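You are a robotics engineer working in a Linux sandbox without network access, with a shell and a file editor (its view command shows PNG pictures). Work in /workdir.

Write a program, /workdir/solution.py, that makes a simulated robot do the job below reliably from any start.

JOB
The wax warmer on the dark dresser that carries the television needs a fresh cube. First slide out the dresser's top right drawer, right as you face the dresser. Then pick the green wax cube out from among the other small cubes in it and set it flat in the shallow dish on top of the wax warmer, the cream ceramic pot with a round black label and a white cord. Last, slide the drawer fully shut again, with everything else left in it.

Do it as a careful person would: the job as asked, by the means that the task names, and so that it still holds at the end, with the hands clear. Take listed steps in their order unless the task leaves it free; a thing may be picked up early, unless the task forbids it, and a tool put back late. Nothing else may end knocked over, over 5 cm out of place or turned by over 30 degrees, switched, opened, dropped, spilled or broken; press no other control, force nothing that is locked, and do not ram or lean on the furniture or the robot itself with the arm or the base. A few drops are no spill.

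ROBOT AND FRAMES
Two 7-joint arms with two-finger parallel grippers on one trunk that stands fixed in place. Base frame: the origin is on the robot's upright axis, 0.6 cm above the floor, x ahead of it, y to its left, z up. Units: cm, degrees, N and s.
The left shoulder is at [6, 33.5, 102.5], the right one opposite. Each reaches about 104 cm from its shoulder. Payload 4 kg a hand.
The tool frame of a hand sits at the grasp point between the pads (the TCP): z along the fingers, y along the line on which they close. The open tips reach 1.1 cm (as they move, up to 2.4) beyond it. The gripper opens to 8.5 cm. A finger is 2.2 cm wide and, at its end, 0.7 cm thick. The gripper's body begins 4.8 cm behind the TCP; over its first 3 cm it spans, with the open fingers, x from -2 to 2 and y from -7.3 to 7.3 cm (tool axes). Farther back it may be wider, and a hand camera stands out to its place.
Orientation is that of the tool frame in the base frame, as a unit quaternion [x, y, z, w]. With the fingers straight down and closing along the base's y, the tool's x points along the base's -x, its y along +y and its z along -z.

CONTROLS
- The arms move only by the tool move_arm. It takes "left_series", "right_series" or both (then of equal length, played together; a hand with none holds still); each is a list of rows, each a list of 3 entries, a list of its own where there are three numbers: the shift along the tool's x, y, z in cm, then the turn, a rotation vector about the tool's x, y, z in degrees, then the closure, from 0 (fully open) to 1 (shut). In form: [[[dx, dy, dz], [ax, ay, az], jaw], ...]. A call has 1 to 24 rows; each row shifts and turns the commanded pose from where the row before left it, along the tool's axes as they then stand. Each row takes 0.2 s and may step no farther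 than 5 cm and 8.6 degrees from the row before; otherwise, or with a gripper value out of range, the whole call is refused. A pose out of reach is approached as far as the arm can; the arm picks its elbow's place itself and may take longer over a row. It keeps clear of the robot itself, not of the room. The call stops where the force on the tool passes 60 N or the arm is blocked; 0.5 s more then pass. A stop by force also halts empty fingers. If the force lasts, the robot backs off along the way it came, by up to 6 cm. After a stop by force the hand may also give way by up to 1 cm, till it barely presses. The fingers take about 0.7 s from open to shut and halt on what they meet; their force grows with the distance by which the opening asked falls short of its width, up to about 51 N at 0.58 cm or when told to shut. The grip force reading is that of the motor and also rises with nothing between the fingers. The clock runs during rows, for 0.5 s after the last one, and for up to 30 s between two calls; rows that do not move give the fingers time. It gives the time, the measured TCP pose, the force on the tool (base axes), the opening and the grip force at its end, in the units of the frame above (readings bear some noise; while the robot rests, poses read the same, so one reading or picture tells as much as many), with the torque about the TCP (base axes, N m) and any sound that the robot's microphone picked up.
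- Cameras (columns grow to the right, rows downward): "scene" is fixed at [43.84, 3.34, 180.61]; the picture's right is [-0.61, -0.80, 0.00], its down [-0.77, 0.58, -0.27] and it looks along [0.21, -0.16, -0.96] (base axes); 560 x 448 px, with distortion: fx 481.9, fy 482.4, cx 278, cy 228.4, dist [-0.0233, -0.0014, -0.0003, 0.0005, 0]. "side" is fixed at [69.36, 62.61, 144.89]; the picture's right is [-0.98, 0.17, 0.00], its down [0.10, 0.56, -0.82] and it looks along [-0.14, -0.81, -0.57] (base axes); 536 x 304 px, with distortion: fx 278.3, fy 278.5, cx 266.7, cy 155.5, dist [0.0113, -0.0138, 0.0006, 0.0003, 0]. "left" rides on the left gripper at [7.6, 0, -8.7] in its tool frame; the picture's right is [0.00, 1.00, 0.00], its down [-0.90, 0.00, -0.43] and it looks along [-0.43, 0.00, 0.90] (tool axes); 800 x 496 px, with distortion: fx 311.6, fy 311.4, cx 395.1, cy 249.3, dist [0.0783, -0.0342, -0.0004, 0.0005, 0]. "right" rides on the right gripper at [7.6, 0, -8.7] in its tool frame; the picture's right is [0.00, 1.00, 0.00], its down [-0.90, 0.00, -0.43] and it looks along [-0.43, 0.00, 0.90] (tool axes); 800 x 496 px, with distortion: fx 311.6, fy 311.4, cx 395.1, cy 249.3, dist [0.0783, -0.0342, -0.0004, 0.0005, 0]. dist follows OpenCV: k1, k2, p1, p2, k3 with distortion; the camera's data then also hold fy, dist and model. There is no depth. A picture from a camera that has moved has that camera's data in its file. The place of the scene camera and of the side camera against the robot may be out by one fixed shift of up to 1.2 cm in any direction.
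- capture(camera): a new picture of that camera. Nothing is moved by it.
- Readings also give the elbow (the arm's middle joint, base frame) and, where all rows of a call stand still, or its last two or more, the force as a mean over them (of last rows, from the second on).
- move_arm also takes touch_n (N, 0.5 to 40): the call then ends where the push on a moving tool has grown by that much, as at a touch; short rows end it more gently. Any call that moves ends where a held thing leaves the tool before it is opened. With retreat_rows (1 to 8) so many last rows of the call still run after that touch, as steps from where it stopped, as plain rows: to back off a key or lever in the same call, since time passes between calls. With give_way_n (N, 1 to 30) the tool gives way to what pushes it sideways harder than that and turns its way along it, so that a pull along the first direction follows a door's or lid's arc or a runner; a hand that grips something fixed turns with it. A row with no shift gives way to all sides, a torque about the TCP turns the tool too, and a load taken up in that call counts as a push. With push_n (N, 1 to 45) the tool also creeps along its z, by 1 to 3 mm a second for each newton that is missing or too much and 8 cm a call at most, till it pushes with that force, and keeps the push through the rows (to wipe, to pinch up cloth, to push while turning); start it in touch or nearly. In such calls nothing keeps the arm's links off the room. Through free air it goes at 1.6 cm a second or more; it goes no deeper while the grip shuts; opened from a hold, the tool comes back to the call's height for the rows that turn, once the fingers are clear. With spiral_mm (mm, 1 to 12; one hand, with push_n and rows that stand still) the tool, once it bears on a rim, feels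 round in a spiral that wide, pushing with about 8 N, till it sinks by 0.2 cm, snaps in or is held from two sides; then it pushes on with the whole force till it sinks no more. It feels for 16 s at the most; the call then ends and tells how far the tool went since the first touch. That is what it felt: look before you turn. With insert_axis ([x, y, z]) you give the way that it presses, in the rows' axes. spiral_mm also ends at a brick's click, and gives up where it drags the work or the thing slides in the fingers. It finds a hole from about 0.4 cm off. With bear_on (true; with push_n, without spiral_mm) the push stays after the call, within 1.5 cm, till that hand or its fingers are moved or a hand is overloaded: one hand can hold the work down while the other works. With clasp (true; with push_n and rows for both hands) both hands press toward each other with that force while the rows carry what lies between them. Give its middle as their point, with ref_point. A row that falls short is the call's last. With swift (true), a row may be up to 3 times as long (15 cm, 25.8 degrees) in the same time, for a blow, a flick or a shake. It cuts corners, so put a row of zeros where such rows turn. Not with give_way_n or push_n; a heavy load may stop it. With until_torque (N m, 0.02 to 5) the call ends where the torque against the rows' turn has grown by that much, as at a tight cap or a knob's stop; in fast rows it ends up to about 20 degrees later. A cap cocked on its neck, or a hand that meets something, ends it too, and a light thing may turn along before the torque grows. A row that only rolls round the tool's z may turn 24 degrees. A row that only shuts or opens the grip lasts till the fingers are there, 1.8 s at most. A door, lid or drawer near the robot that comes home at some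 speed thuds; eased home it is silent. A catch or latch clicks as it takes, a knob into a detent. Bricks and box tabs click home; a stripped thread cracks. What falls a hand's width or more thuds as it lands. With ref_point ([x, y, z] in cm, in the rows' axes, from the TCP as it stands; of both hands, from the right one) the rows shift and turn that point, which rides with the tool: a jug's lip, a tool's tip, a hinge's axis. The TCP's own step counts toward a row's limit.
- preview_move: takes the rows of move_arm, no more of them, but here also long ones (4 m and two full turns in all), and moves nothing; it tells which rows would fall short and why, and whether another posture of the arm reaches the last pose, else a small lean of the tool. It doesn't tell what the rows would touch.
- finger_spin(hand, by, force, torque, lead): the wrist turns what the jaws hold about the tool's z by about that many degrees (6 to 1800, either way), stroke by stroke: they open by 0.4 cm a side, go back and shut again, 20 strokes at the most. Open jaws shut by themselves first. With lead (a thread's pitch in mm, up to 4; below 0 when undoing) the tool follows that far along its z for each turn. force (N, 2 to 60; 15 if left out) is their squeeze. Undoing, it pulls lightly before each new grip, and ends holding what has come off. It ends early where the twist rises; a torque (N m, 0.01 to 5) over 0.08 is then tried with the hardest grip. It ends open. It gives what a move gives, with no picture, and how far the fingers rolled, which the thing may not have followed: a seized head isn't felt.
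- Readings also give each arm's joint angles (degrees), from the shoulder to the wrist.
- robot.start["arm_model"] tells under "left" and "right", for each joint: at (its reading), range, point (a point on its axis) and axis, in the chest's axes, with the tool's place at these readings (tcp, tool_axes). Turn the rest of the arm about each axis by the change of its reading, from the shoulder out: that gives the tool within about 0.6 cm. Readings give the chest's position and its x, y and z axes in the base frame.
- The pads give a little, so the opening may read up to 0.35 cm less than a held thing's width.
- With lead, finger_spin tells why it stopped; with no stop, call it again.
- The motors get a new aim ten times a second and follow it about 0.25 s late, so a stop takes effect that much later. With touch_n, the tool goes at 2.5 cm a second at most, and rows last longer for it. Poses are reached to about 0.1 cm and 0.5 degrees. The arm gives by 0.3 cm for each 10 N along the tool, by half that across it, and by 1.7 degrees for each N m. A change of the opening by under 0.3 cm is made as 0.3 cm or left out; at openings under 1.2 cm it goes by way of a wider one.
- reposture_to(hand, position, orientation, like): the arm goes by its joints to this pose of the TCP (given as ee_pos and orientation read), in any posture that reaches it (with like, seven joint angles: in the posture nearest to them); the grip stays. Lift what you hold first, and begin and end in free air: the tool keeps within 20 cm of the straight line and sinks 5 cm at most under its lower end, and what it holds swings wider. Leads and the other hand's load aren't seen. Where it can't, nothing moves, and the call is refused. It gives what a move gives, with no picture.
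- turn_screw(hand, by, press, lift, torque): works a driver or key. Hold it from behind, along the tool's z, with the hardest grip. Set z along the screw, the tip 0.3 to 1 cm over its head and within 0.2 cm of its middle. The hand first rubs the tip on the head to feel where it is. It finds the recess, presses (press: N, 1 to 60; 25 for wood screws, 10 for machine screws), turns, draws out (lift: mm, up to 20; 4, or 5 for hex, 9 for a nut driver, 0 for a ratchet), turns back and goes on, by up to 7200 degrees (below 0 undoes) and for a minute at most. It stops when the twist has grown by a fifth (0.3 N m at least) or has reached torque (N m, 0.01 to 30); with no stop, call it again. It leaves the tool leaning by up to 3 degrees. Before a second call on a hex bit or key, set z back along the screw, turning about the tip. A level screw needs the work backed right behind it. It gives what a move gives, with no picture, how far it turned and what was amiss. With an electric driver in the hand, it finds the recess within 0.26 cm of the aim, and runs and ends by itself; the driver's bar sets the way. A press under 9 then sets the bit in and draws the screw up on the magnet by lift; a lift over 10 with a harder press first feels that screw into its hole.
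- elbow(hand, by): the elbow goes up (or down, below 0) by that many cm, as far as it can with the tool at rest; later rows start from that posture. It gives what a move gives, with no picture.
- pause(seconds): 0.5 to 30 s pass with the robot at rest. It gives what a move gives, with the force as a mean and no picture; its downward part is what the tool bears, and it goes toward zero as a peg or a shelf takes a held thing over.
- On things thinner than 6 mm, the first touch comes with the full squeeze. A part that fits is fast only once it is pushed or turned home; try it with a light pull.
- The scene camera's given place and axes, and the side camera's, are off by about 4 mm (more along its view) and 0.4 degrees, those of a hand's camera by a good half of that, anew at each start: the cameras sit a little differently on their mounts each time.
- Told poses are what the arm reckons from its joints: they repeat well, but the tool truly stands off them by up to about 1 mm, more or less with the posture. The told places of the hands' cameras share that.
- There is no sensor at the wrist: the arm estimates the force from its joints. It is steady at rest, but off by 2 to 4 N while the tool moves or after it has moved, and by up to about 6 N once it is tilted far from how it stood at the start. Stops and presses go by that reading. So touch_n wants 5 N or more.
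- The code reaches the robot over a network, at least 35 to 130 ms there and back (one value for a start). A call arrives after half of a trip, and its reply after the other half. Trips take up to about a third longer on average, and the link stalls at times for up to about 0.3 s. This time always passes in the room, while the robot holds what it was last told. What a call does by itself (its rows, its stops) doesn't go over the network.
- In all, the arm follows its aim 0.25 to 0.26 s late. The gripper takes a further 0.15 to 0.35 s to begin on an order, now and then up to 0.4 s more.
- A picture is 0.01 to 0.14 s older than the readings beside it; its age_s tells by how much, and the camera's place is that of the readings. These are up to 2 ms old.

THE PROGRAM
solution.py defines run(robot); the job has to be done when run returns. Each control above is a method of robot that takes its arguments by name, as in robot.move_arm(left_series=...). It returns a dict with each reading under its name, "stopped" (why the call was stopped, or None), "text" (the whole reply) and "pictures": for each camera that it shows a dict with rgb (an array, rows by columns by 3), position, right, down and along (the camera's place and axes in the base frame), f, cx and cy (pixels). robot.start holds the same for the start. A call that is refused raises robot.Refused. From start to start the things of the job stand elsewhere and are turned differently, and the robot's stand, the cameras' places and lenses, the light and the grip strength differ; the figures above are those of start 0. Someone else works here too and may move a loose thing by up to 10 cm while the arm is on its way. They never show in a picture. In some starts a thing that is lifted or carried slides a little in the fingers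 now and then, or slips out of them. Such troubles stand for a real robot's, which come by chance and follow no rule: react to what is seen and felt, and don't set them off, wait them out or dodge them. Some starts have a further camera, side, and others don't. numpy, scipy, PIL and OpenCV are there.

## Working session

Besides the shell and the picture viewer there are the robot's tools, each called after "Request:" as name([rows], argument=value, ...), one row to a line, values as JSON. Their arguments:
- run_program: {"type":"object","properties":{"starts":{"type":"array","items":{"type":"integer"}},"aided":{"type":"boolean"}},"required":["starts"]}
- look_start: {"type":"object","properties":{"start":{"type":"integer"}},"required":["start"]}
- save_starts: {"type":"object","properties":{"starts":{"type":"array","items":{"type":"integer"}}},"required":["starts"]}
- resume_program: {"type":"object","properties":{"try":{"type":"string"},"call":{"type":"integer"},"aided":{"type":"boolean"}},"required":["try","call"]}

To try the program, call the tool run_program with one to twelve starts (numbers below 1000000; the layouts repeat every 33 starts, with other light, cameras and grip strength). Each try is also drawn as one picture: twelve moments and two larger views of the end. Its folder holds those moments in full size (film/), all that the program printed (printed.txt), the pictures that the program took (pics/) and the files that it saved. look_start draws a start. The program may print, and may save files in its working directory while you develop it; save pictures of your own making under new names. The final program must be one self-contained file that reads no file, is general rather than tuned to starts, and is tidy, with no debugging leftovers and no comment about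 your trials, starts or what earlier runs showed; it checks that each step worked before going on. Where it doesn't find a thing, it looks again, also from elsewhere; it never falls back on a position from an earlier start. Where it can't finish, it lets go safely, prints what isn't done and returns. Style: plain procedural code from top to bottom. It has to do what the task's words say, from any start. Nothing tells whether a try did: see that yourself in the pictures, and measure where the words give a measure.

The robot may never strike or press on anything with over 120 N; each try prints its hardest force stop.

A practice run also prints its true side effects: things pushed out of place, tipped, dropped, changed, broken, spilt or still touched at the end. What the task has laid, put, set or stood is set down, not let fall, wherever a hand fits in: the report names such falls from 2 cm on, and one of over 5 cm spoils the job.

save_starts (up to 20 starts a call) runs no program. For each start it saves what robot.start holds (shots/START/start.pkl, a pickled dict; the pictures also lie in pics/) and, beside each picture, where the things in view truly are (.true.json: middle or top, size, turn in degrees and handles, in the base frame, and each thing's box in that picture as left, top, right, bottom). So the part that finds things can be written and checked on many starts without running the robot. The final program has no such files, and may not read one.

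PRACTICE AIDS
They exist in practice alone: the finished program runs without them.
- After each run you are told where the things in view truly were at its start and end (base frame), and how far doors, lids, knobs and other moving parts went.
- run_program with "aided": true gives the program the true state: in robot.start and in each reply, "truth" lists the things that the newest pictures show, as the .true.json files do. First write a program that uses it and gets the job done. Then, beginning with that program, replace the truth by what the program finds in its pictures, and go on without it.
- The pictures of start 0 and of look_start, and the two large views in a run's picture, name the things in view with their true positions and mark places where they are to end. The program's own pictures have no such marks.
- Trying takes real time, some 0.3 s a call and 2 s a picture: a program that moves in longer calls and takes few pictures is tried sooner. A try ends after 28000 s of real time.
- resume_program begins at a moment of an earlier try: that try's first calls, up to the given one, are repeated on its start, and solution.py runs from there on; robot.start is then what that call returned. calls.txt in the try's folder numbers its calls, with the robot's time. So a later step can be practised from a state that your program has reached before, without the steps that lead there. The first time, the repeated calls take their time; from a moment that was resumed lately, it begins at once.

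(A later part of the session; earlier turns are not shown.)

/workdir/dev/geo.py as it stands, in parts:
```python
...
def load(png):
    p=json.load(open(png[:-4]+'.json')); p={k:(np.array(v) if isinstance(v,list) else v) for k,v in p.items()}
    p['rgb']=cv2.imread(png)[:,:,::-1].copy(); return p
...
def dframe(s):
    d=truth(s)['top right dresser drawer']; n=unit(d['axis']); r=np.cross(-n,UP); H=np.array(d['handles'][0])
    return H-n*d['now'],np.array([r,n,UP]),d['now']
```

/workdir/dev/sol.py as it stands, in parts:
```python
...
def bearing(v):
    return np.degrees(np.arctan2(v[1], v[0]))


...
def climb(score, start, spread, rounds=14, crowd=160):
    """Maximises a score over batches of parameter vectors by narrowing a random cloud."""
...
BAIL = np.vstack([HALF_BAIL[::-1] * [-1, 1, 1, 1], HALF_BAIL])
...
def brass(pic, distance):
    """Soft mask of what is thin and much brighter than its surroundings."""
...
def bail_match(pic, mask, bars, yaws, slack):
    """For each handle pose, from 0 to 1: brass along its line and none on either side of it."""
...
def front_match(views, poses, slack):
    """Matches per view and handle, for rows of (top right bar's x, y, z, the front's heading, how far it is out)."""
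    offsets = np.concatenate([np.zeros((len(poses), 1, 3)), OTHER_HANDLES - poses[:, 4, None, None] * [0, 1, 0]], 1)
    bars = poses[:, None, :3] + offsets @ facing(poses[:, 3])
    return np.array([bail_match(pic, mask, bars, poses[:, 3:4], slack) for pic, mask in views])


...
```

```bash
cd /workdir/dev; cp ../solution.py sol.py; cat > t11.py <<'E'
import pickle, geo, numpy as np, sol, glob, sys
from geo import *
D=[]
for run,s in [('007_start1',1),('009_start10',10),('009_start3',3),('004_start0',0)]:
    pics=[load(f) for f in sorted(glob.glob(f'/workdir/runs/{run}/pics/*_left.png'))[1:4]]
    H0,F,now=dframe(s); D.append((pics,np.r_[H0+F[1]*now,sol.bearing(F[1]),now],F))
B0=sol.BAIL.copy()
for ros,sl,w in [(1.3,0.1,1),(1.5,0.1,1),(1.5,0.2,1),(1.5,0.3,1),(1.6,.3,1)]:
    sol.BAIL[:]=B0; sol.BAIL[[0,-1],3]=ros
    print(ros,sl,w)
    for pics,g,F in D:
        views=[(p,sol.brass(p,np.linalg.norm(g[:3]-p['position']))) for p in pics]
        W=np.r_[2.,np.ones(5)]
        f,_=sol.climb(lambda p: sol.front_match(views,p,sl).sum(0)@W,g,[.4,.4,.4,.8,.3],crowd=240)
        per=[]
        for j,o in enumerate(np.vstack([[0,0,0],sol.OTHER_HANDLES-[0,g[4],0]])[:3]):
            x,sc=sol.climb(lambda P:sum(sol.bail_match(p,m,g[:3]+P@F,np.full(len(P),g[3]),sl) for p,m in views),o,[.4,.4,.4]); per.append(x-o)
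        print('  ',F@(f[:3]-g[:3]),f[3:]-g[3:],'|',*per)
E
python3 t11.py
```

```text
1.3 0.1 1
   [-0.37  0.44  0.3 ] [ 0.14 -0.13] | [-0.3   0.08 -0.07] [-0.34  0.28  0.15] [-0.32  0.35 -0.61]
   [0.05 0.52 0.59] [0.06 0.02] | [0.03 0.07 0.21] [0.01 0.51 0.76] [-0.09  0.42  0.17]
   [0.5  0.78 0.82] [-0.34  0.01] | [0.52 0.6  0.67] [0.52 0.79 1.05] [0.63 0.64 0.15]
   [0.09 0.05 0.06] [ 0.09 -0.03] | [ 0.08 -0.02  0.02] [0.23 0.23 0.82] [-0.   -0.3  -1.19]
1.5 0.1 1
   [-0.39  0.39  0.24] [ 0.14 -0.16] | [-0.33 -0.02 -0.16] [-0.35  0.25  0.09] [-0.36  0.38 -0.51]
   [0.04 0.47 0.53] [ 0.05 -0.01] | [0.04 0.36 0.4 ] [0.   0.45 0.65] [-0.08  0.39  0.07]
   [0.5  0.68 0.77] [-0.35 -0.05] | [0.36 0.22 0.45] [0.52 0.74 0.97] [0.63 0.63 0.13]
   [0.09 0.   0.04] [ 0.1  -0.06] | [ 0.08 -0.03  0.02] [0.17 0.18 0.71] [ 0.03 -0.21 -0.96]
1.5 0.2 1
   [-0.37  0.42  0.36] [ 0.13 -0.18] | [-0.33 -0.07 -0.18] [-0.31  0.14 -0.08] [-0.36  0.45 -0.31]
   [0.03 0.49 0.64] [ 0.06 -0.02] | [0.08 0.39 0.45] [0.02 0.55 0.86] [-0.14  0.32 -0.07]
   [0.48 0.71 0.87] [-0.35 -0.06] | [0.41 0.38 0.63] [0.49 0.72 0.99] [0.61 0.68 0.32]
   [0.15 0.15 0.2 ] [ 0.03 -0.03] | [0.14 0.08 0.12] [0.18 0.28 0.79] [ 0.02 -0.19 -0.82]
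1.5 0.3 1
   [-0.37  0.45  0.48] [ 0.1  -0.19] | [-0.3   0.01 -0.02] [-0.32  0.13 -0.08] [-0.33  0.52 -0.05]
   [0.03 0.47 0.68] [ 0.06 -0.04] | [0.09 0.29 0.41] [0.04 0.56 0.95] [-0.08  0.33 -0.02]
   [0.48 0.78 0.96] [-0.39 -0.02] | [0.49 0.61 0.82] [0.49 0.74 1.09] [ 0.49  0.44 -0.38]
   [0.14 0.22 0.33] [0.05 0.  ] | [0.13 0.11 0.2 ] [0.22 0.48 0.81] [ 0.02 -0.23 -0.9 ]
1.6 0.3 1
   [-0.36  0.45  0.48] [ 0.1 -0.2] | [-0.29  0.07  0.05] [-0.33  0.24  0.08] [-0.33  0.53 -0.06]
   [0.03 0.46 0.68] [ 0.06 -0.04] | [0.07 0.25 0.4 ] [0.04 0.56 0.95] [-0.09  0.34  0.01]
   [0.48 0.79 0.96] [-0.39 -0.01] | [0.45 0.46 0.69] [0.51 0.79 1.18] [ 0.48  0.47 -0.27]
   [0.13 0.23 0.33] [0.04 0.01] | [0.08 0.07 0.17] [0.23 0.48 0.81] [ 0.02 -0.22 -0.87]
```

```bash
cd /workdir/dev; ls; cat p_head.py; cat p_handle.py
```

```text
geo.py
lib0.py
m1.png
m2.png
mont.py
p_arm.py
p_dbg.py
p_handle.py
p_head.py
p_move.py
r1.py
sol.py
summ.py
summ2.py
t1.py
t10.py
t11.py
t2.py
t3.py
t4.py
t5.py
t6.py
t7.py
t8.py
t9.py
"""Open the dresser's top right drawer, set its green wax cube in the warmer's dish, shut the drawer.

Units are cm, degrees and N. "Drawer axes" are (right, out, up) as seen facing the dresser.
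Everything is found with the two hand cameras, and heights are confirmed by touch.
"""
from itertools import islice

import cv2
import numpy as np
from scipy.ndimage import map_coordinates
from scipy.optimize import least_squares
from scipy.spatial.transform import Rotation

UP = np.array([0.0, 0.0, 1.0])
OTHER_HAND = {"left": "right", "right": "left"}
readings = {}   # the robot's newest readings
openings = {}   # the opening last asked of each hand


class Trouble(Exception):
    """A step can't be done."""


# ---------------------------------------------------------------- geometry and cameras

def unit(v):
    v = np.asarray(v, float)
    return v / np.linalg.norm(v, axis=-1, keepdims=True)


def heading(yaw):
    """Level unit vector(s) at that angle from the base's x."""
    a = np.radians(yaw)
    return np.stack([np.cos(a), np.sin(a), np.zeros_like(a)], -1)


def bearing(v):
    return np.degrees(np.arctan2(v[1], v[0]))


def wrap(angle, period=360.0):
    return (angle + period / 2) % period - period / 2


def facing(yaw):
    """Rows right, out, up of an upright thing whose front looks along that heading."""
    out = heading(yaw)
    return np.stack([heading(yaw + 90.0), out, np.broadcast_to(UP, out.shape)], -2)


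def camera_axes(pic):
    return np.array([pic["right"], pic["down"], pic["along"]], float)


def project(pic, points):
    """Pixels of base-frame points, and the pixels per cm there. Points out of sight land far outside."""
    c = (np.asarray(points, float) - pic["position"]) @ camera_axes(pic).T
    depth = np.maximum(c[..., 2], 1e-3)
    x, y = c[..., 0] / depth, c[..., 1] / depth
    k1, k2, p1, p2, k3 = pic["dist"]
    r2 = np.minimum(x * x + y * y, 2.5)
    gain = 1 + r2 * (k1 + r2 * (k2 + r2 * k3))
    u = pic["f"] * (x * gain + 2 * p1 * x * y + p2 * (r2 + 2 * x * x)) + pic["cx"]
    v = pic["fy"] * (y * gain + 2 * p2 * x * y + p1 * (r2 + 2 * y * y)) + pic["cy"]
    return np.clip(np.stack([u, v], -1), -1e4, 1e4), pic["f"] / depth


def rays(pic, pixels):
    pixels = np.asarray(pixels, float)
    lens = np.array([[pic["f"], 0, pic["cx"]], [0, pic["fy"], pic["cy"]], [0, 0, 1]])
    flat = cv2.undistortPoints(pixels.reshape(-1, 1, 2), lens, np.asarray(pic["dist"], float)).reshape(-1, 2)
    return unit(np.c_[flat, np.ones(len(flat))] @ camera_axes(pic)).reshape(pixels.shape[:-1] + (3,))


def at_height(pic, pixels, z):
    """Where the rays through those pixels cross the level z."""
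    d = rays(pic, pixels)
    return pic["position"] + d * ((z - pic["position"][2]) / d[..., 2])[..., None]


def sample(image, pixels, outside=0.0):
    return map_coordinates(image, [pixels[..., 1], pixels[..., 0]], order=1, cval=outside)


def grey(pic):
    return cv2.GaussianBlur(pic["rgb"].astype(np.float32) @ np.float32([0.35, 0.5, 0.15]), (0, 0), 0.7)


def disc(size):
    return cv2.getStructuringElement(cv2.MORPH_ELLIPSE, (int(size) | 1, int(size) | 1))


def climb(score, start, spread, rounds=14, crowd=160):
    """Maximises a score over batches of parameter vectors by narrowing a random cloud."""
    rng = np.random.default_rng(0)
    best = np.array(start, float)
    mean, cov = best, np.diag(np.square(spread))
    for _ in range(rounds):
        cloud = np.vstack([best, mean, rng.multivariate_normal(mean, cov, crowd)])
        scores = score(cloud)
        elite = cloud[np.argsort(-scores)[:crowd // 8]]
        best, offsets = elite[0], elite - mean
        mean, cov = elite.mean(0), 0.25 * cov + 0.75 * offsets.T @ offsets / len(elite)
    return best, scores.max()


# ---------------------------------------------------------------- the drawer's handle

# A bail handle's centre line and radius (right, out, up, radius) from the middle of its bar; it ends in rosettes.
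HALF_BAIL = np.array([[0.7, -0.05, 0.0, 0.62], [2.1, -0.18, 0.08, 0.57], [3.3, -0.25, 0.21, 0.5],
                      [4.2, -0.32, 0.46, 0.43], [4.8, -0.47, 0.88, 0.39], [5.15, -0.69, 1.4, 0.38],
                      [5.3, -1.19, 2.4, 0.35], [5.45, -2.85, 3.8, 1.3]])
BAIL = np.vstack([HALF_BAIL[::-1] * [-1, 1, 1, 1], HALF_BAIL])
# The other drawers' handles from the shut top right one, in drawer axes.
OTHER_HANDLES = np.array([[0, 0, -24.1], [0, 0, -48.9], [-73.8, 0, 0], [-73.8, 0, -24.1], [-73.8, 0, -48.9]])
HANDLE_HEIGHTS = np.arange(56.0, 79.0, 2.0)


def brass(pic, distance):
    """Soft mask of what is thin and much brighter than its surroundings."""
    size = 4.5 * pic["f"] / distance
    level = grey(pic)
    ground = cv2.morphologyEx(level, cv2.MORPH_OPEN, disc(size))
    peak = cv2.dilate(level, disc(size / 3))
    mask = (level > 1.25 * ground + 12) & (level - ground > 0.3 * (peak - ground))
    return cv2.GaussianBlur(mask.astype(np.float32), (0, 0), 0.8)


def bail_match(pic, mask, bars, yaws, slack):
    """For each handle pose, from 0 to 1: brass along its line and none on either side of it."""
    line, scale = project(pic, bars[..., None, :] + BAIL[:, :3] @ facing(yaws))
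    across = unit(np.gradient(line, axis=-2) + 1e-9)[..., ::-1] * [1, -1]
    side = across * ((BAIL[:, 3] + slack) * scale + 1.0)[..., None]
    beside = sample(mask, line + side) + sample(mask, line - side)
    return np.maximum((sample(mask, line) - 0.7 * beside).mean(-1), 0.0)


def front_match(views, poses, slack):
    """Matches per view and handle, for rows of (top right bar's x, y, z, the front's heading, how far it is out)."""
    offsets = np.concatenate([np.zeros((len(poses), 1, 3)), OTHER_HANDLES - poses[:, 4, None, None] * [0, 1, 0]], 1)
    bars = poses[:, None, :3] + offsets @ facing(poses[:, 3])
    return np.array([bail_match(pic, mask, bars, poses[:, 3:4], slack) for pic, mask in views])


def handle_guesses(pic, mask):
    """The best poses of single handles in one picture, tried on every patch of brass."""
    count, labels, stats, centres = cv2.connectedComponentsWithStats((mask > 0.25).astype(np.uint8))
    guesses = []
    for i in range(1, count):
        if not (60 < stats[i, 4] < 4000 and 18 < stats[i, 2:4].max() < 160) or rays(pic, centres[i])[2] > -0.1:
            continue
        middles = at_height(pic, centres[i], HANDLE_HEIGHTS + 2.0)
        yaws = bearing(pic["position"] - middles[0]) + np.arange(-84.0, 85.0, 8.0)
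        bars = middles[:, None] - np.array([0, -1.4, 2.0]) @ facing(yaws)
        scores = bail_match(pic, mask, bars, yaws, 0.7)
        row, column = np.unravel_index(scores.argmax(), scores.shape)
        guesses.append((scores.max(), np.r_[bars[row, column], yaws[column]]))
    return [guess for _, guess in sorted(guesses, key=lambda g: -g[0])[:8]]


def find_front(pics):
    """Rough pose of the top right handle from pictures taken anywhere, or None."""
    views = [(pic, brass(pic, 65.0)) for pic in pics]
    best, most = None, 0.0
    for view in views:
        for guess in handle_guesses(*view):
            guess, score = climb(lambda p: bail_match(*view, p[:, :3], p[:, 3], 0.5), guess, [1, 1, 2, 6], 10)
            if score < 0.55:
                continue
            ray = unit(guess[:3] - view[0]["position"])
            grid = np.array([np.r_[guess[:3] + ray * far, guess[3] + turn, out] for far in np.arange(-6, 6.1, 1.0)
                             for turn in (-6, -3, 0, 3, 6) for out in np.arange(0, 15, 0.7)])
            guess = grid[front_match([view], grid, 0.7).sum((0, 2)).argmax()]
            guess, score = climb(lambda p: front_match(views, p, 0.5).sum((0, 2)), guess, [0.5, 0.5, 0.7, 2, 0.5])
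            handles_seen = (front_match(views, guess[None], 0.5).max(0)[0] > 0.4).sum()
            if score > most and handles_seen >= 2 and HANDLE_HEIGHTS[0] < guess[2] < HANDLE_HEIGHTS[-1]:
                best, most = guess, score
    return best


def fit_front(pics, guess):
    """Exact pose of the top right handle from near pictures, or None if they don't show it there."""
    views = [(pic, brass(pic, np.linalg.norm(guess[:3] - pic["position"]))) for pic in pics]
    weights = np.r_[2.0, np.ones(len(OTHER_HANDLES))]
    pose = guess
    for slack, spread in ((0.8, 1.0), (0.4, 0.4), (0.1, 0.15)):
        pose, _ = climb(lambda p: front_match(views, p, slack).sum(0) @ weights, pose,
                        spread * np.array([1, 1, 1, 2, 1]), crowd=240)
    top_matches = front_match(views, pose[None], 0.4)[:, 0, 0]
    return pose if (top_matches > 0.6).sum() >= min(2, len(pics)) else None
```

```bash
cd /workdir/dev; cat p_arm.py; cat p_move.py; cat p_dbg.py; cat r1.py; cat geo.py; cat mont.py
```

```text
# ---------------------------------------------------------------- arm postures

UPPER_ARM, FOREARM, HAND = 42.1, 31.4, 31.0
JOINT_LIMITS = np.array([175.0, 126.0, 175.0, 145.0, 175.0, 117.0, 175.0])
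JOINT_SIGNS = {"left": np.array([-1, 1, 1, 1, 1, 1, 1]), "right": np.array([1, 1, -1, 1, -1, 1, -1])}
SHOULDERS = {"left": np.array([6.0, 33.3, 102.5]), "right": np.array([6.0, -33.3, 102.5])}


def turn(axes, angles):
    return Rotation.from_euler(axes, angles, degrees=True).as_matrix()


def aim(fingers, camera_side):
    """Tool axes (as columns) with the fingers along one direction and the camera towards another."""
    z = unit(fingers)
    y = unit(np.cross(z, camera_side))
    return np.column_stack([np.cross(y, z), y, z])


def zyz(matrix, sign):
    """Angles of three joints that cross in a point, with the middle one of the given sign."""
    return np.degrees([np.arctan2(sign * matrix[1, 2], sign * matrix[0, 2]),
                       sign * np.arccos(np.clip(matrix[2, 2], -1, 1)),
                       np.arctan2(sign * matrix[2, 1], -sign * matrix[2, 0])])


def joints_for(hand, position, axes, swivel, wrist_sign):
    """Joint angles for a tool pose, the elbow swung that far from straight up; None when out of reach."""
    span = position - HAND * axes[:, 2] - SHOULDERS[hand]
    length = np.linalg.norm(span)
    if not 26.0 < length < UPPER_ARM + FOREARM - 1.0:
        return None
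    along = (length ** 2 + UPPER_ARM ** 2 - FOREARM ** 2) / (2 * length)
    elbow = aim(span, UP) @ turn("z", swivel) @ [np.sqrt(UPPER_ARM ** 2 - along ** 2), 0, along]
    upper = aim(elbow, span)
    bend = np.degrees(np.arccos(unit(elbow) @ unit(span - elbow)))
    wrist = (upper @ turn("y", bend)).T @ axes @ turn("z", 180)
    return np.r_[zyz(upper, 1), bend, zyz(wrist, wrist_sign)] * JOINT_SIGNS[hand]


def arm_at(hand, joints):
    """Elbow, tool position and tool axes at those joint angles."""
    q = np.asarray(joints) * JOINT_SIGNS[hand]
    upper = turn("ZYZ", q[:3])
    fore = upper @ turn("y", q[3])
    axes = fore @ turn("ZYZ", q[4:] + [0, 0, 180])
    elbow = SHOULDERS[hand] + UPPER_ARM * upper[:, 2]
    return elbow, elbow + FOREARM * fore[:, 2] + HAND * axes[:, 2], axes


def strain(joints):
    """Grows as joints near their ends or the arm nears a posture in which they would have to spin."""
    spare = np.r_[JOINT_LIMITS - np.abs(joints), joints[3], abs(joints[1]) + 10, abs(joints[5]) + 5]
    return np.inf if spare.min() < 4 else (np.maximum(0, 32 - spare) ** 2).sum() / 400


def box_surface(x, y, z):
    grid = np.stack(np.meshgrid(*[np.linspace(a, b, 2 + int((b - a) / 2)) for a, b in (x, y, z)]), -1).reshape(-1, 3)
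    return grid[((grid == grid.min(0)) | (grid == grid.max(0))).any(1)]


# The part-shut hand in tool axes, without its finger tips: finger links, knuckles, plug, camera, wrist module, body.
HAND_POINTS = np.vstack([box_surface((-1.9, 1.9), (-4.0, 4.0), (-4.0, -2.0)),
                         box_surface((-1.4, 1.4), (-6.9, 6.9), (-9.0, -4.5)),
                         box_surface((-6.3, -3.0), (-2.2, 2.2), (-12.0, -7.5)),
                         box_surface((6.4, 10.0), (-1.5, 1.5), (-11.5, -7.7)),
                         box_surface((3.0, 7.3), (-5.0, 5.0), (-17.0, -14.0))]
                        + [heading(np.arange(0, 360, 30.0)) * (3.9 if z > -14 else 4.7) + z * UP
                           for z in np.arange(-9.0, -30.0, -2.0)])
FINGER_TIPS = box_surface((-1.1, 1.1), (-2.8, 2.8), (0.0, 2.3))
LINK_RADIUS = 5.5


# The robot's cross bar, arm columns and mast in the base frame.
BODY = np.array([[(-12, 18), (-46, 46), (66, 76)], [(0, 12), (27, 40), (76, 108)],
                 [(0, 12), (-40, -27), (76, 108)], [(-9, 8), (-8, 8), (0, 190)]], float)


def box_gap(boxes, points):
    """The least distance between the points and the boxes; below 0 if one is inside."""
    beyond = np.maximum(boxes[:, :, 0] - points[:, None], points[:, None] - boxes[:, :, 1])
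    return (np.linalg.norm(np.maximum(beyond, 0), axis=2) + np.minimum(beyond.max(2), 0)).min()


def room_gap(room, points):
    return box_gap(room["boxes"], (points - room["origin"]) @ room["axes"].T)


def hand_gap(room, position, axes):
    return room_gap(room, position + HAND_POINTS @ axes.T)


def arm_line(hand, joints):
    """Points along the upper arm, the forearm and the hand."""
    elbow, position, axes = arm_at(hand, joints)
    wrist = position - HAND * axes[:, 2]
    return np.linspace([SHOULDERS[hand], elbow, wrist], [elbow, wrist, position], 8, axis=1)


def links_gap(room, hand, joints):
    """Clearance of the arm's links from the room, and of the whole arm from the other one."""
    line = arm_line(hand, joints)
    other = OTHER_HAND[hand]
    apart = np.linalg.norm(line.reshape(-1, 1, 3) - arm_line(other, readings[other + "_joint angles"]).reshape(-1, 3), axis=2)
    return min(room_gap(room, line[:2].reshape(-1, 3)) - LINK_RADIUS, apart.min() - 3 * LINK_RADIUS)


def posture(room, hand, poses):
    """(Cost, joints at the first pose) of the easiest way to hold the arm through a short run of poses."""
    best = np.inf, None
    for swivel in (0, -15, 15, -30, 30, -50, 50):
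        for wrist_sign in (1, -1):
            run = [joints_for(hand, *pose, swivel, wrist_sign) for pose in poses]
            if any(joints is None for joints in run):
                return best
            cost = max(map(strain, run)) + abs(swivel) / 60
            if cost < best[0] and np.abs(np.diff(run, axis=0)).max(initial=0) < 100:
                cost += max(0, 6 - min(links_gap(room, hand, joints) for joints in run)) ** 2 / 4
                if cost < best[0]:
                    best = cost, run[0]
    return best


def swing_gap(room, hand, route):
    """The least clearance while the joints turn evenly from each posture of the route to the next."""
    least = np.inf
    for start, end in zip(route, route[1:]):
        for joints in np.linspace(start, end, 3 + int(np.abs(end - start).max() / 8)):
            _, position, axes = arm_at(hand, joints)
            points = position + np.vstack([HAND_POINTS, FINGER_TIPS]) @ axes.T
            least = min(least, room_gap(room, points), box_gap(BODY, points) - 1.0, links_gap(room, hand, joints))
    return least


def routes(room, hand, start, end):
    """Yields clear routes of postures from start to end: the direct one, then detours up and away from the dresser."""
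    needed = min(4.0, swing_gap(room, hand, [start, start]) - 0.7, swing_gap(room, hand, [end, end]) - 0.7)
    if swing_gap(room, hand, [start, end]) > needed:
        yield [start, end]
    shifts = sorted(((a, b, c) for a in (0, -12, 12) for b in (0, 10, 20) for c in (0, 10, 20, 30)), key=np.linalg.norm)
    for shift in shifts[1:]:
        for shares in ((0.5,), (0.15,), (0.85,), (0.15, 0.85)):
            route = [start]
            for share in shares:
                between = start + share * (end - start)
                _, position, axes = arm_at(hand, between)
                options = [joints_for(hand, position + shift @ room["axes"], axes, swivel, wrist_sign)
                           for swivel in (0, -20, 20, -40, 40) for wrist_sign in (1, -1)]
                options = [joints for joints in options if joints is not None and strain(joints) < np.inf]
                route += sorted(options, key=lambda joints: np.abs(joints - between).sum())[:1]
            if len(route) > len(shares) and swing_gap(room, hand, route + [end]) > needed:
                yield route + [end]


# ---------------------------------------------------------------- moving the arms

FULL_OPENING = 8.5
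CAMERA_PLACE = np.array([7.6, 0.0, -8.7])
CAMERA_TILT = 25.5


def tcp(hand):
    return np.array(readings[hand + "_ee_pos"], float)


def tool_axes(hand):
    return Rotation.from_quat(readings[hand + "_orientation"]).as_matrix()


def force(hand):
    return np.array(readings[hand + "_force"], float)


def closure(hand):
    return float(np.clip(1 - openings[hand] / FULL_OPENING, 0, 1))


def play(robot, hand, rows, **options):
    """Plays rows in as few calls as it takes. Returns why they were stopped, or None."""
    for first in range(0, len(rows), 24):
        readings.update(robot.move_arm(**{hand + "_series": rows[first:first + 24]}, **options))
        trace(hand)  #DBG
        if readings["stopped"]:
            return readings["stopped"]
    return None


def glide(robot, hand, *poses, step=3.0, **options):
    """Moves the tool in straight lines through the poses. Returns why it was stopped, or None."""
    position, axes = tcp(hand), tool_axes(hand)
    rows = []
    for goal, goal_axes in poses:
        spin = Rotation.from_matrix(axes.T @ goal_axes).as_rotvec(degrees=True)
        count = int(max(np.linalg.norm(goal - position) / step, np.linalg.norm(spin) / 7)) + 1
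        for i in range(count):
            now = axes @ Rotation.from_rotvec(spin * i / count, degrees=True).as_matrix()
            rows.append([((goal - position) @ now / count).tolist(), (spin / count).tolist(), closure(hand)])
        position, axes = goal, goal_axes
    return play(robot, hand, rows, **options)


def swing(robot, room, hand, pose, joints):
    """Takes the arm through free air to a pose and posture, in joint steps short enough to keep to a clear route."""
    for attempt in range(6):
        route = next(islice(routes(room, hand, np.array(readings[hand + "_joint angles"]), joints), attempt, None), None)
        if route is None:
            break
        stops = [q for a, b in zip(route, route[1:]) for q in np.linspace(a, b, 2 + int(np.abs(b - a).max() / 70))[1:]]
        print('   route', len(route), len(stops), '%.1f' % swing_gap(room, hand, route))  #DBG
        try:
            for q in stops:
                position, axes = pose if q is stops[-1] else arm_at(hand, q)[1:]
                readings.update(robot.reposture_to(hand=hand, position=position.tolist(), like=q.tolist(),
                                                   orientation=Rotation.from_matrix(axes).as_quat().tolist()))
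                trace(hand, np.array(readings[hand + "_joint angles"]) - q)  #DBG
                if readings["stopped"]:
                    raise Trouble("the " + hand + " arm was stopped on its way: " + str(readings["stopped"]))
            return
        except robot.Refused:
            print('   REFUSED')  #DBG
            continue
    raise Trouble("no clear way for the " + hand + " arm")


def set_opening(robot, hand, opening):
    openings[hand] = opening
    play(robot, hand, [[[0, 0, 0], [0, 0, 0], closure(hand)]])
    return readings[hand + "_grip_width"]


def look(robot, hand):
    reply = robot.capture(camera=hand)
    keep(reply)  #DBG
    return reply["pictures"][hand]


def view_pose(eye, target, camera_side):
    """The tool pose that puts the hand's camera at eye, looking at target."""
    axes = aim(target - eye, camera_side) @ turn("y", CAMERA_TILT)
    return eye - axes @ CAMERA_PLACE, axes


def easiest_view(room, hand, eye, target):
    """(Cost, pose, joints) for the roll about the line of sight that suits the arm best."""
    best = np.inf, None, None
    for roll in range(0, 360, 30):
        pose = view_pose(eye, target, aim(target - eye, room["axes"][0] + UP / 100) @ heading(roll))
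        cost, joints = posture(room, hand, [pose])
        if cost < np.inf and swing_gap(room, hand, [joints, joints]) > 3:
            cost += np.abs(joints - readings[hand + "_joint angles"]).sum() / 200
            if cost < best[0]:
                best = cost, pose, joints
    return best


def look_from(robot, room, hand, eye, target):
    """A picture of target from eye, or None if the arm can't get there."""
    _, pose, joints = easiest_view(room, hand, eye, target)
    if pose is None:
        return None
    swing(robot, room, hand, pose, joints)
    return look(robot, hand)


def build_room(front):
    """Keep-out boxes in drawer axes about the shut handle, for a fitted pose of the top right handle."""
    axes, out = facing(front[3]), front[4]
    boxes = [[(-115, 39), (-60, 1), (-2.5, 23)],                # the dresser with its moulding
             [(-115, 39), (-60, -3), (-70, 0)],
             [(-115, 44), (-60, -3), (23, 37)],                 # what stands on it
             [(-115, 24), (-60, -18), (23, 130)],               # the television
             [(44, 120), (-60, -12), (-70, 50)],                # the wall's side, right of the dresser
             [(-200, 25), (68, 200), (-70, 18)],                # the far side of the aisle
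             [(-37, 37), (out - 5, out - 3), (-12, 12.5)],      # the drawer's front, handle and sides
             [(-7, 7), (out - 3, out + 1), (-1, 5.5)],
             [(33, 35), (-3, out - 3), (-12, 9.5)],
             [(-35, -33), (-3, out - 3), (-12, 9.5)],
             [(-35, 35), (-3, out - 3), (-12, -2.5)]]           # its floor and what lies on it
    return {"origin": front[:3] - out * axes[1], "axes": axes, "out": out, "boxes": np.array(boxes, float)}


def spot(room, right, out, up):
    return room["origin"] + np.array([right, out, up], float) @ room["axes"]


import pickle, json
np.set_printoptions(precision=2, suppress=True, linewidth=200)
LOG = []
def tlog(*a):
    with open('moves.txt', 'a') as f: print(*a, file=f)
def trace(hand, dq=None):
    if dq is not None and np.abs(dq).max() > 8: print('   POSTURE OFF', dq)
    r = readings
    LOG.append({k: v for k, v in r.items() if k not in ('pictures', 'arm_model')})
    pickle.dump(LOG, open('log.pkl', 'wb'))
    tlog('  %.1f' % r['time_s'], hand, tcp(hand), 'F', r[hand + '_force'], 'w', r[hand + '_grip_width'], r[hand + '_finger_force'], 'J', r[hand + '_joint angles'], 'E', r[hand + '_elbow'], r['stopped'], [l for l in r['text'].split('\n') if 'reach' in l or 'sound' in l or 'heard' in l])
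SHOTS = []
def keep(reply):
    SHOTS.append({'truth': reply.get('truth'), 'cam': list(reply['pictures']), 'time': readings['time_s']})
    pickle.dump(SHOTS, open('shots.pkl', 'wb'))
def thing(r, name):
    return [t for t in r['truth'] if t['name'] == name][0]


def handle_pose(front, shift, pitch=30.0):
    axes = facing(front[3])
    fingers = -np.cos(np.radians(pitch)) * axes[1] - np.sin(np.radians(pitch)) * UP
    return front[:3] + np.array(shift, float) @ axes - 0.5 * fingers, aim(fingers, axes[0])


def run(robot):
    readings.update(robot.start)
    openings.update(left=FULL_OPENING, right=FULL_OPENING)
    d = thing(robot.start, 'top right dresser drawer'); Ht = np.array(d['handles'][0]); Ft = facing(bearing(d['axis']))
    def err(g): print('FRONT', Ft @ (g[:3] - Ht), '%.2f %.2f' % (wrap(g[3] - bearing(d['axis'])), g[4] - d['now']))
    g = find_front([robot.start['pictures'][k] for k in ('left', 'right')]); err(g)
    room = build_room(g)
    looks = [handle_pose(g, (-16, 17, 12), 35), handle_pose(g, (-2, 16, 8)), handle_pose(g, (-3, 8, 3))]
    cost, q = posture(room, 'left', looks + [handle_pose(g, (0, 0, 0)), handle_pose(g, (0, 28 - g[4], 0))])
    swing(robot, room, 'left', looks[0], q)
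    pics = [look(robot, 'left')]
    for pose in looks[1:]:
        glide(robot, 'left', pose); pics.append(look(robot, 'left'))
    g = fit_front(pics, g); err(g)
    openings['left'] = 3.4
    glide(robot, 'left', handle_pose(g, (0, 5.2, 3)))
    glide(robot, 'left', handle_pose(g, (0, 0, 0)), step=1.0)
    set_opening(robot, 'left', 0)
    glide(robot, 'left', handle_pose(g, (0, 28.2 - g[4], 0)), step=1.2)
    g[:3] += heading(g[3]) * (28.2 - g[4]); g[4] = 28.2
    room = build_room(g)
    set_opening(robot, 'left', 3.4)
    glide(robot, 'left', handle_pose(g, (0, 4.3, 2.5)), handle_pose(g, (-3, 5, 12), 35), step=2)
    set_opening(robot, 'left', 8.5)
    look(robot, 'left')
    P = lambda *a: spot(room, *a)
    dish = P(30.7, -11, 34.5)
    hand = min(('left', 'right'), key=lambda h: np.linalg.norm(dish - SHOULDERS[h]))
    if hand == 'left': glide(robot, 'right', (np.array([35., -25, 117]), tool_axes('right')))
    for eye, target in [((18, 14, 38), (8, 13, -7)), ((6, 16, 30), (4, 13, -7)), ((24, 22, 50), (22, -10, 28)), ((36, 12, 52), (30, -10, 30)), ((31, -9, 56), (30.7, -11, 34))]:
        if look_from(robot, room, hand, P(*eye), P(*target)) is None: print('NO VIEW', eye)
    open('trace.txt','w').write('done')
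import pickle, json, glob, numpy as np, cv2
np.set_printoptions(precision=2, suppress=True, linewidth=200)
UP=np.array([0.,0,1])
def unit(v):
    v=np.asarray(v,float); return v/np.linalg.norm(v)
def load(png):
    p=json.load(open(png[:-4]+'.json')); p={k:(np.array(v) if isinstance(v,list) else v) for k,v in p.items()}
    p['rgb']=cv2.imread(png)[:,:,::-1].copy(); return p
def KD(p):
    return np.array([[p['f'],0,p['cx']],[0,p.get('fy',p['f']),p['cy']],[0,0,1.]]), np.array(p.get('dist',[0]*5),float)
def axes(p): return np.array([p['right'],p['down'],p['along']],float)
def proj(p,X):
    X=np.asarray(X,float); c=(X-p['position'])@axes(p).T
    x=c[...,0]/c[...,2]; y=c[...,1]/c[...,2]; k1,k2,p1,p2,k3=p['dist']; r2=x*x+y*y; g=1+r2*(k1+r2*(k2+r2*k3))
    return np.stack([p['f']*(x*g+2*p1*x*y+p2*(r2+2*x*x))+p['cx'],p['fy']*(y*g+p1*(r2+2*y*y)+2*p2*x*y)+p['cy']],-1)
def ray(p,uv):
    K,D=KD(p); uv=np.asarray(uv,float); q=cv2.undistortPointsIter(uv.reshape(-1,1,2),K,D,None,None,(3,30,1e-8)).reshape(-1,2)
    d=np.c_[q,np.ones(len(q))]@axes(p); d/=np.linalg.norm(d,axis=1)[:,None]; return d.reshape(uv.shape[:-1]+(3,))
def tri(obs):
    A=np.zeros((3,3)); b=np.zeros(3)
    for p,uv in obs:
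        d=ray(p,uv); M=np.eye(3)-np.outer(d,d); A+=M; b+=M@p['position']
    X=np.linalg.solve(A,b); return X,[round(float(np.linalg.norm(proj(p,X)-uv)),1) for p,uv in obs]
def onz(p,uv,z):
    d=ray(p,uv); return p['position']+d*((z-p['position'][2])/d[...,2])[...,None]
def truth(s):
    T={}
    for f in glob.glob(f'/workdir/shots/{s}/pics/*.true.json'):
        for t in json.load(open(f))['things']: T[t['name']]=t
    return T
def dframe(s):
    d=truth(s)['top right dresser drawer']; n=unit(d['axis']); r=np.cross(-n,UP); H=np.array(d['handles'][0])
    return H-n*d['now'],np.array([r,n,UP]),d['now']
import sys, cv2, numpy as np
def mont(files, out, cols, w):
    ims=[]
    for f in files:
        im=cv2.imread(f)
        if im is None: continue
        h=int(im.shape[0]*w/im.shape[1]); im=cv2.resize(im,(w,h),interpolation=cv2.INTER_AREA)
        cv2.putText(im,f[-28:],(3,12),0,0.4,(0,255,255),1)
        ims.append(im)
    H=max(i.shape[0] for i in ims)
    ims=[cv2.copyMakeBorder(i,0,H-i.shape[0],0,0,0) for i in ims]
    while len(ims)%cols: ims.append(np.zeros_like(ims[0]))
    cv2.imwrite(out,np.vstack([np.hstack(ims[i:i+cols]) for i in range(0,len(ims),cols)]))
if __name__=='__main__':
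    mont(sys.argv[4:],sys.argv[1],int(sys.argv[2]),int(sys.argv[3]))
```

```bash
cd /workdir; ls runs runs/009_start10 runs/009_start10/pics runs/009_start3/pics; cd dev; python mont.py m1.png 2 800 $(ls ../runs/009_start3/pics/*.png | tail -6); python mont.py m2.png 2 800 $(ls ../runs/009_start10/pics/*.png | tail -6); cat ../runs/009_start3/printed.txt; nproc; free -g
```

```text
runs:
003_start10
004_start0
005_start0
006_start0
007_start1
007_start10
008_start10
009_start10
009_start3

runs/009_start10:
calls.txt
film
film.png
log.pkl
moves.txt
pics
printed.txt
shots.pkl
solution.py
trace.txt

runs/009_start10/pics:
000_left.json
000_left.png
000_right.json
000_right.png
000_scene.json
000_scene.png
000_side.json
000_side.png
004_left.json
004_left.png
006_left.json
006_left.png
008_left.json
008_left.png
019_left.json
019_left.png
026_left.json
026_left.png
028_left.json
028_left.png
037_left.json
037_left.png
039_left.json
039_left.png
043_left.json
043_left.png

runs/009_start3/pics:
000_left.json
000_left.png
000_right.json
000_right.png
000_scene.json
000_scene.png
000_side.json
000_side.png
008_left.json
008_left.png
011_left.json
011_left.png
013_left.json
013_left.png
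024_left.json
024_left.png
027_right.json
027_right.png
030_right.json
030_right.png
033_right.json
033_right.png
035_right.json
035_right.png
038_right.json
038_right.png
FRONT [0.67 0.55 0.82] -0.05 0.04
   route 2 5 6.8
FRONT [0.5  0.78 0.82] -0.34 0.01
   route 3 2 3.8
   route 2 1 3.0
   route 2 1 2.6
   route 2 1 8.5
   route 2 1 3.3
2
               total        used        free      shared  buff/cache   available
Mem:               3           0           3           0           0           3
Swap:              0           0           0
```

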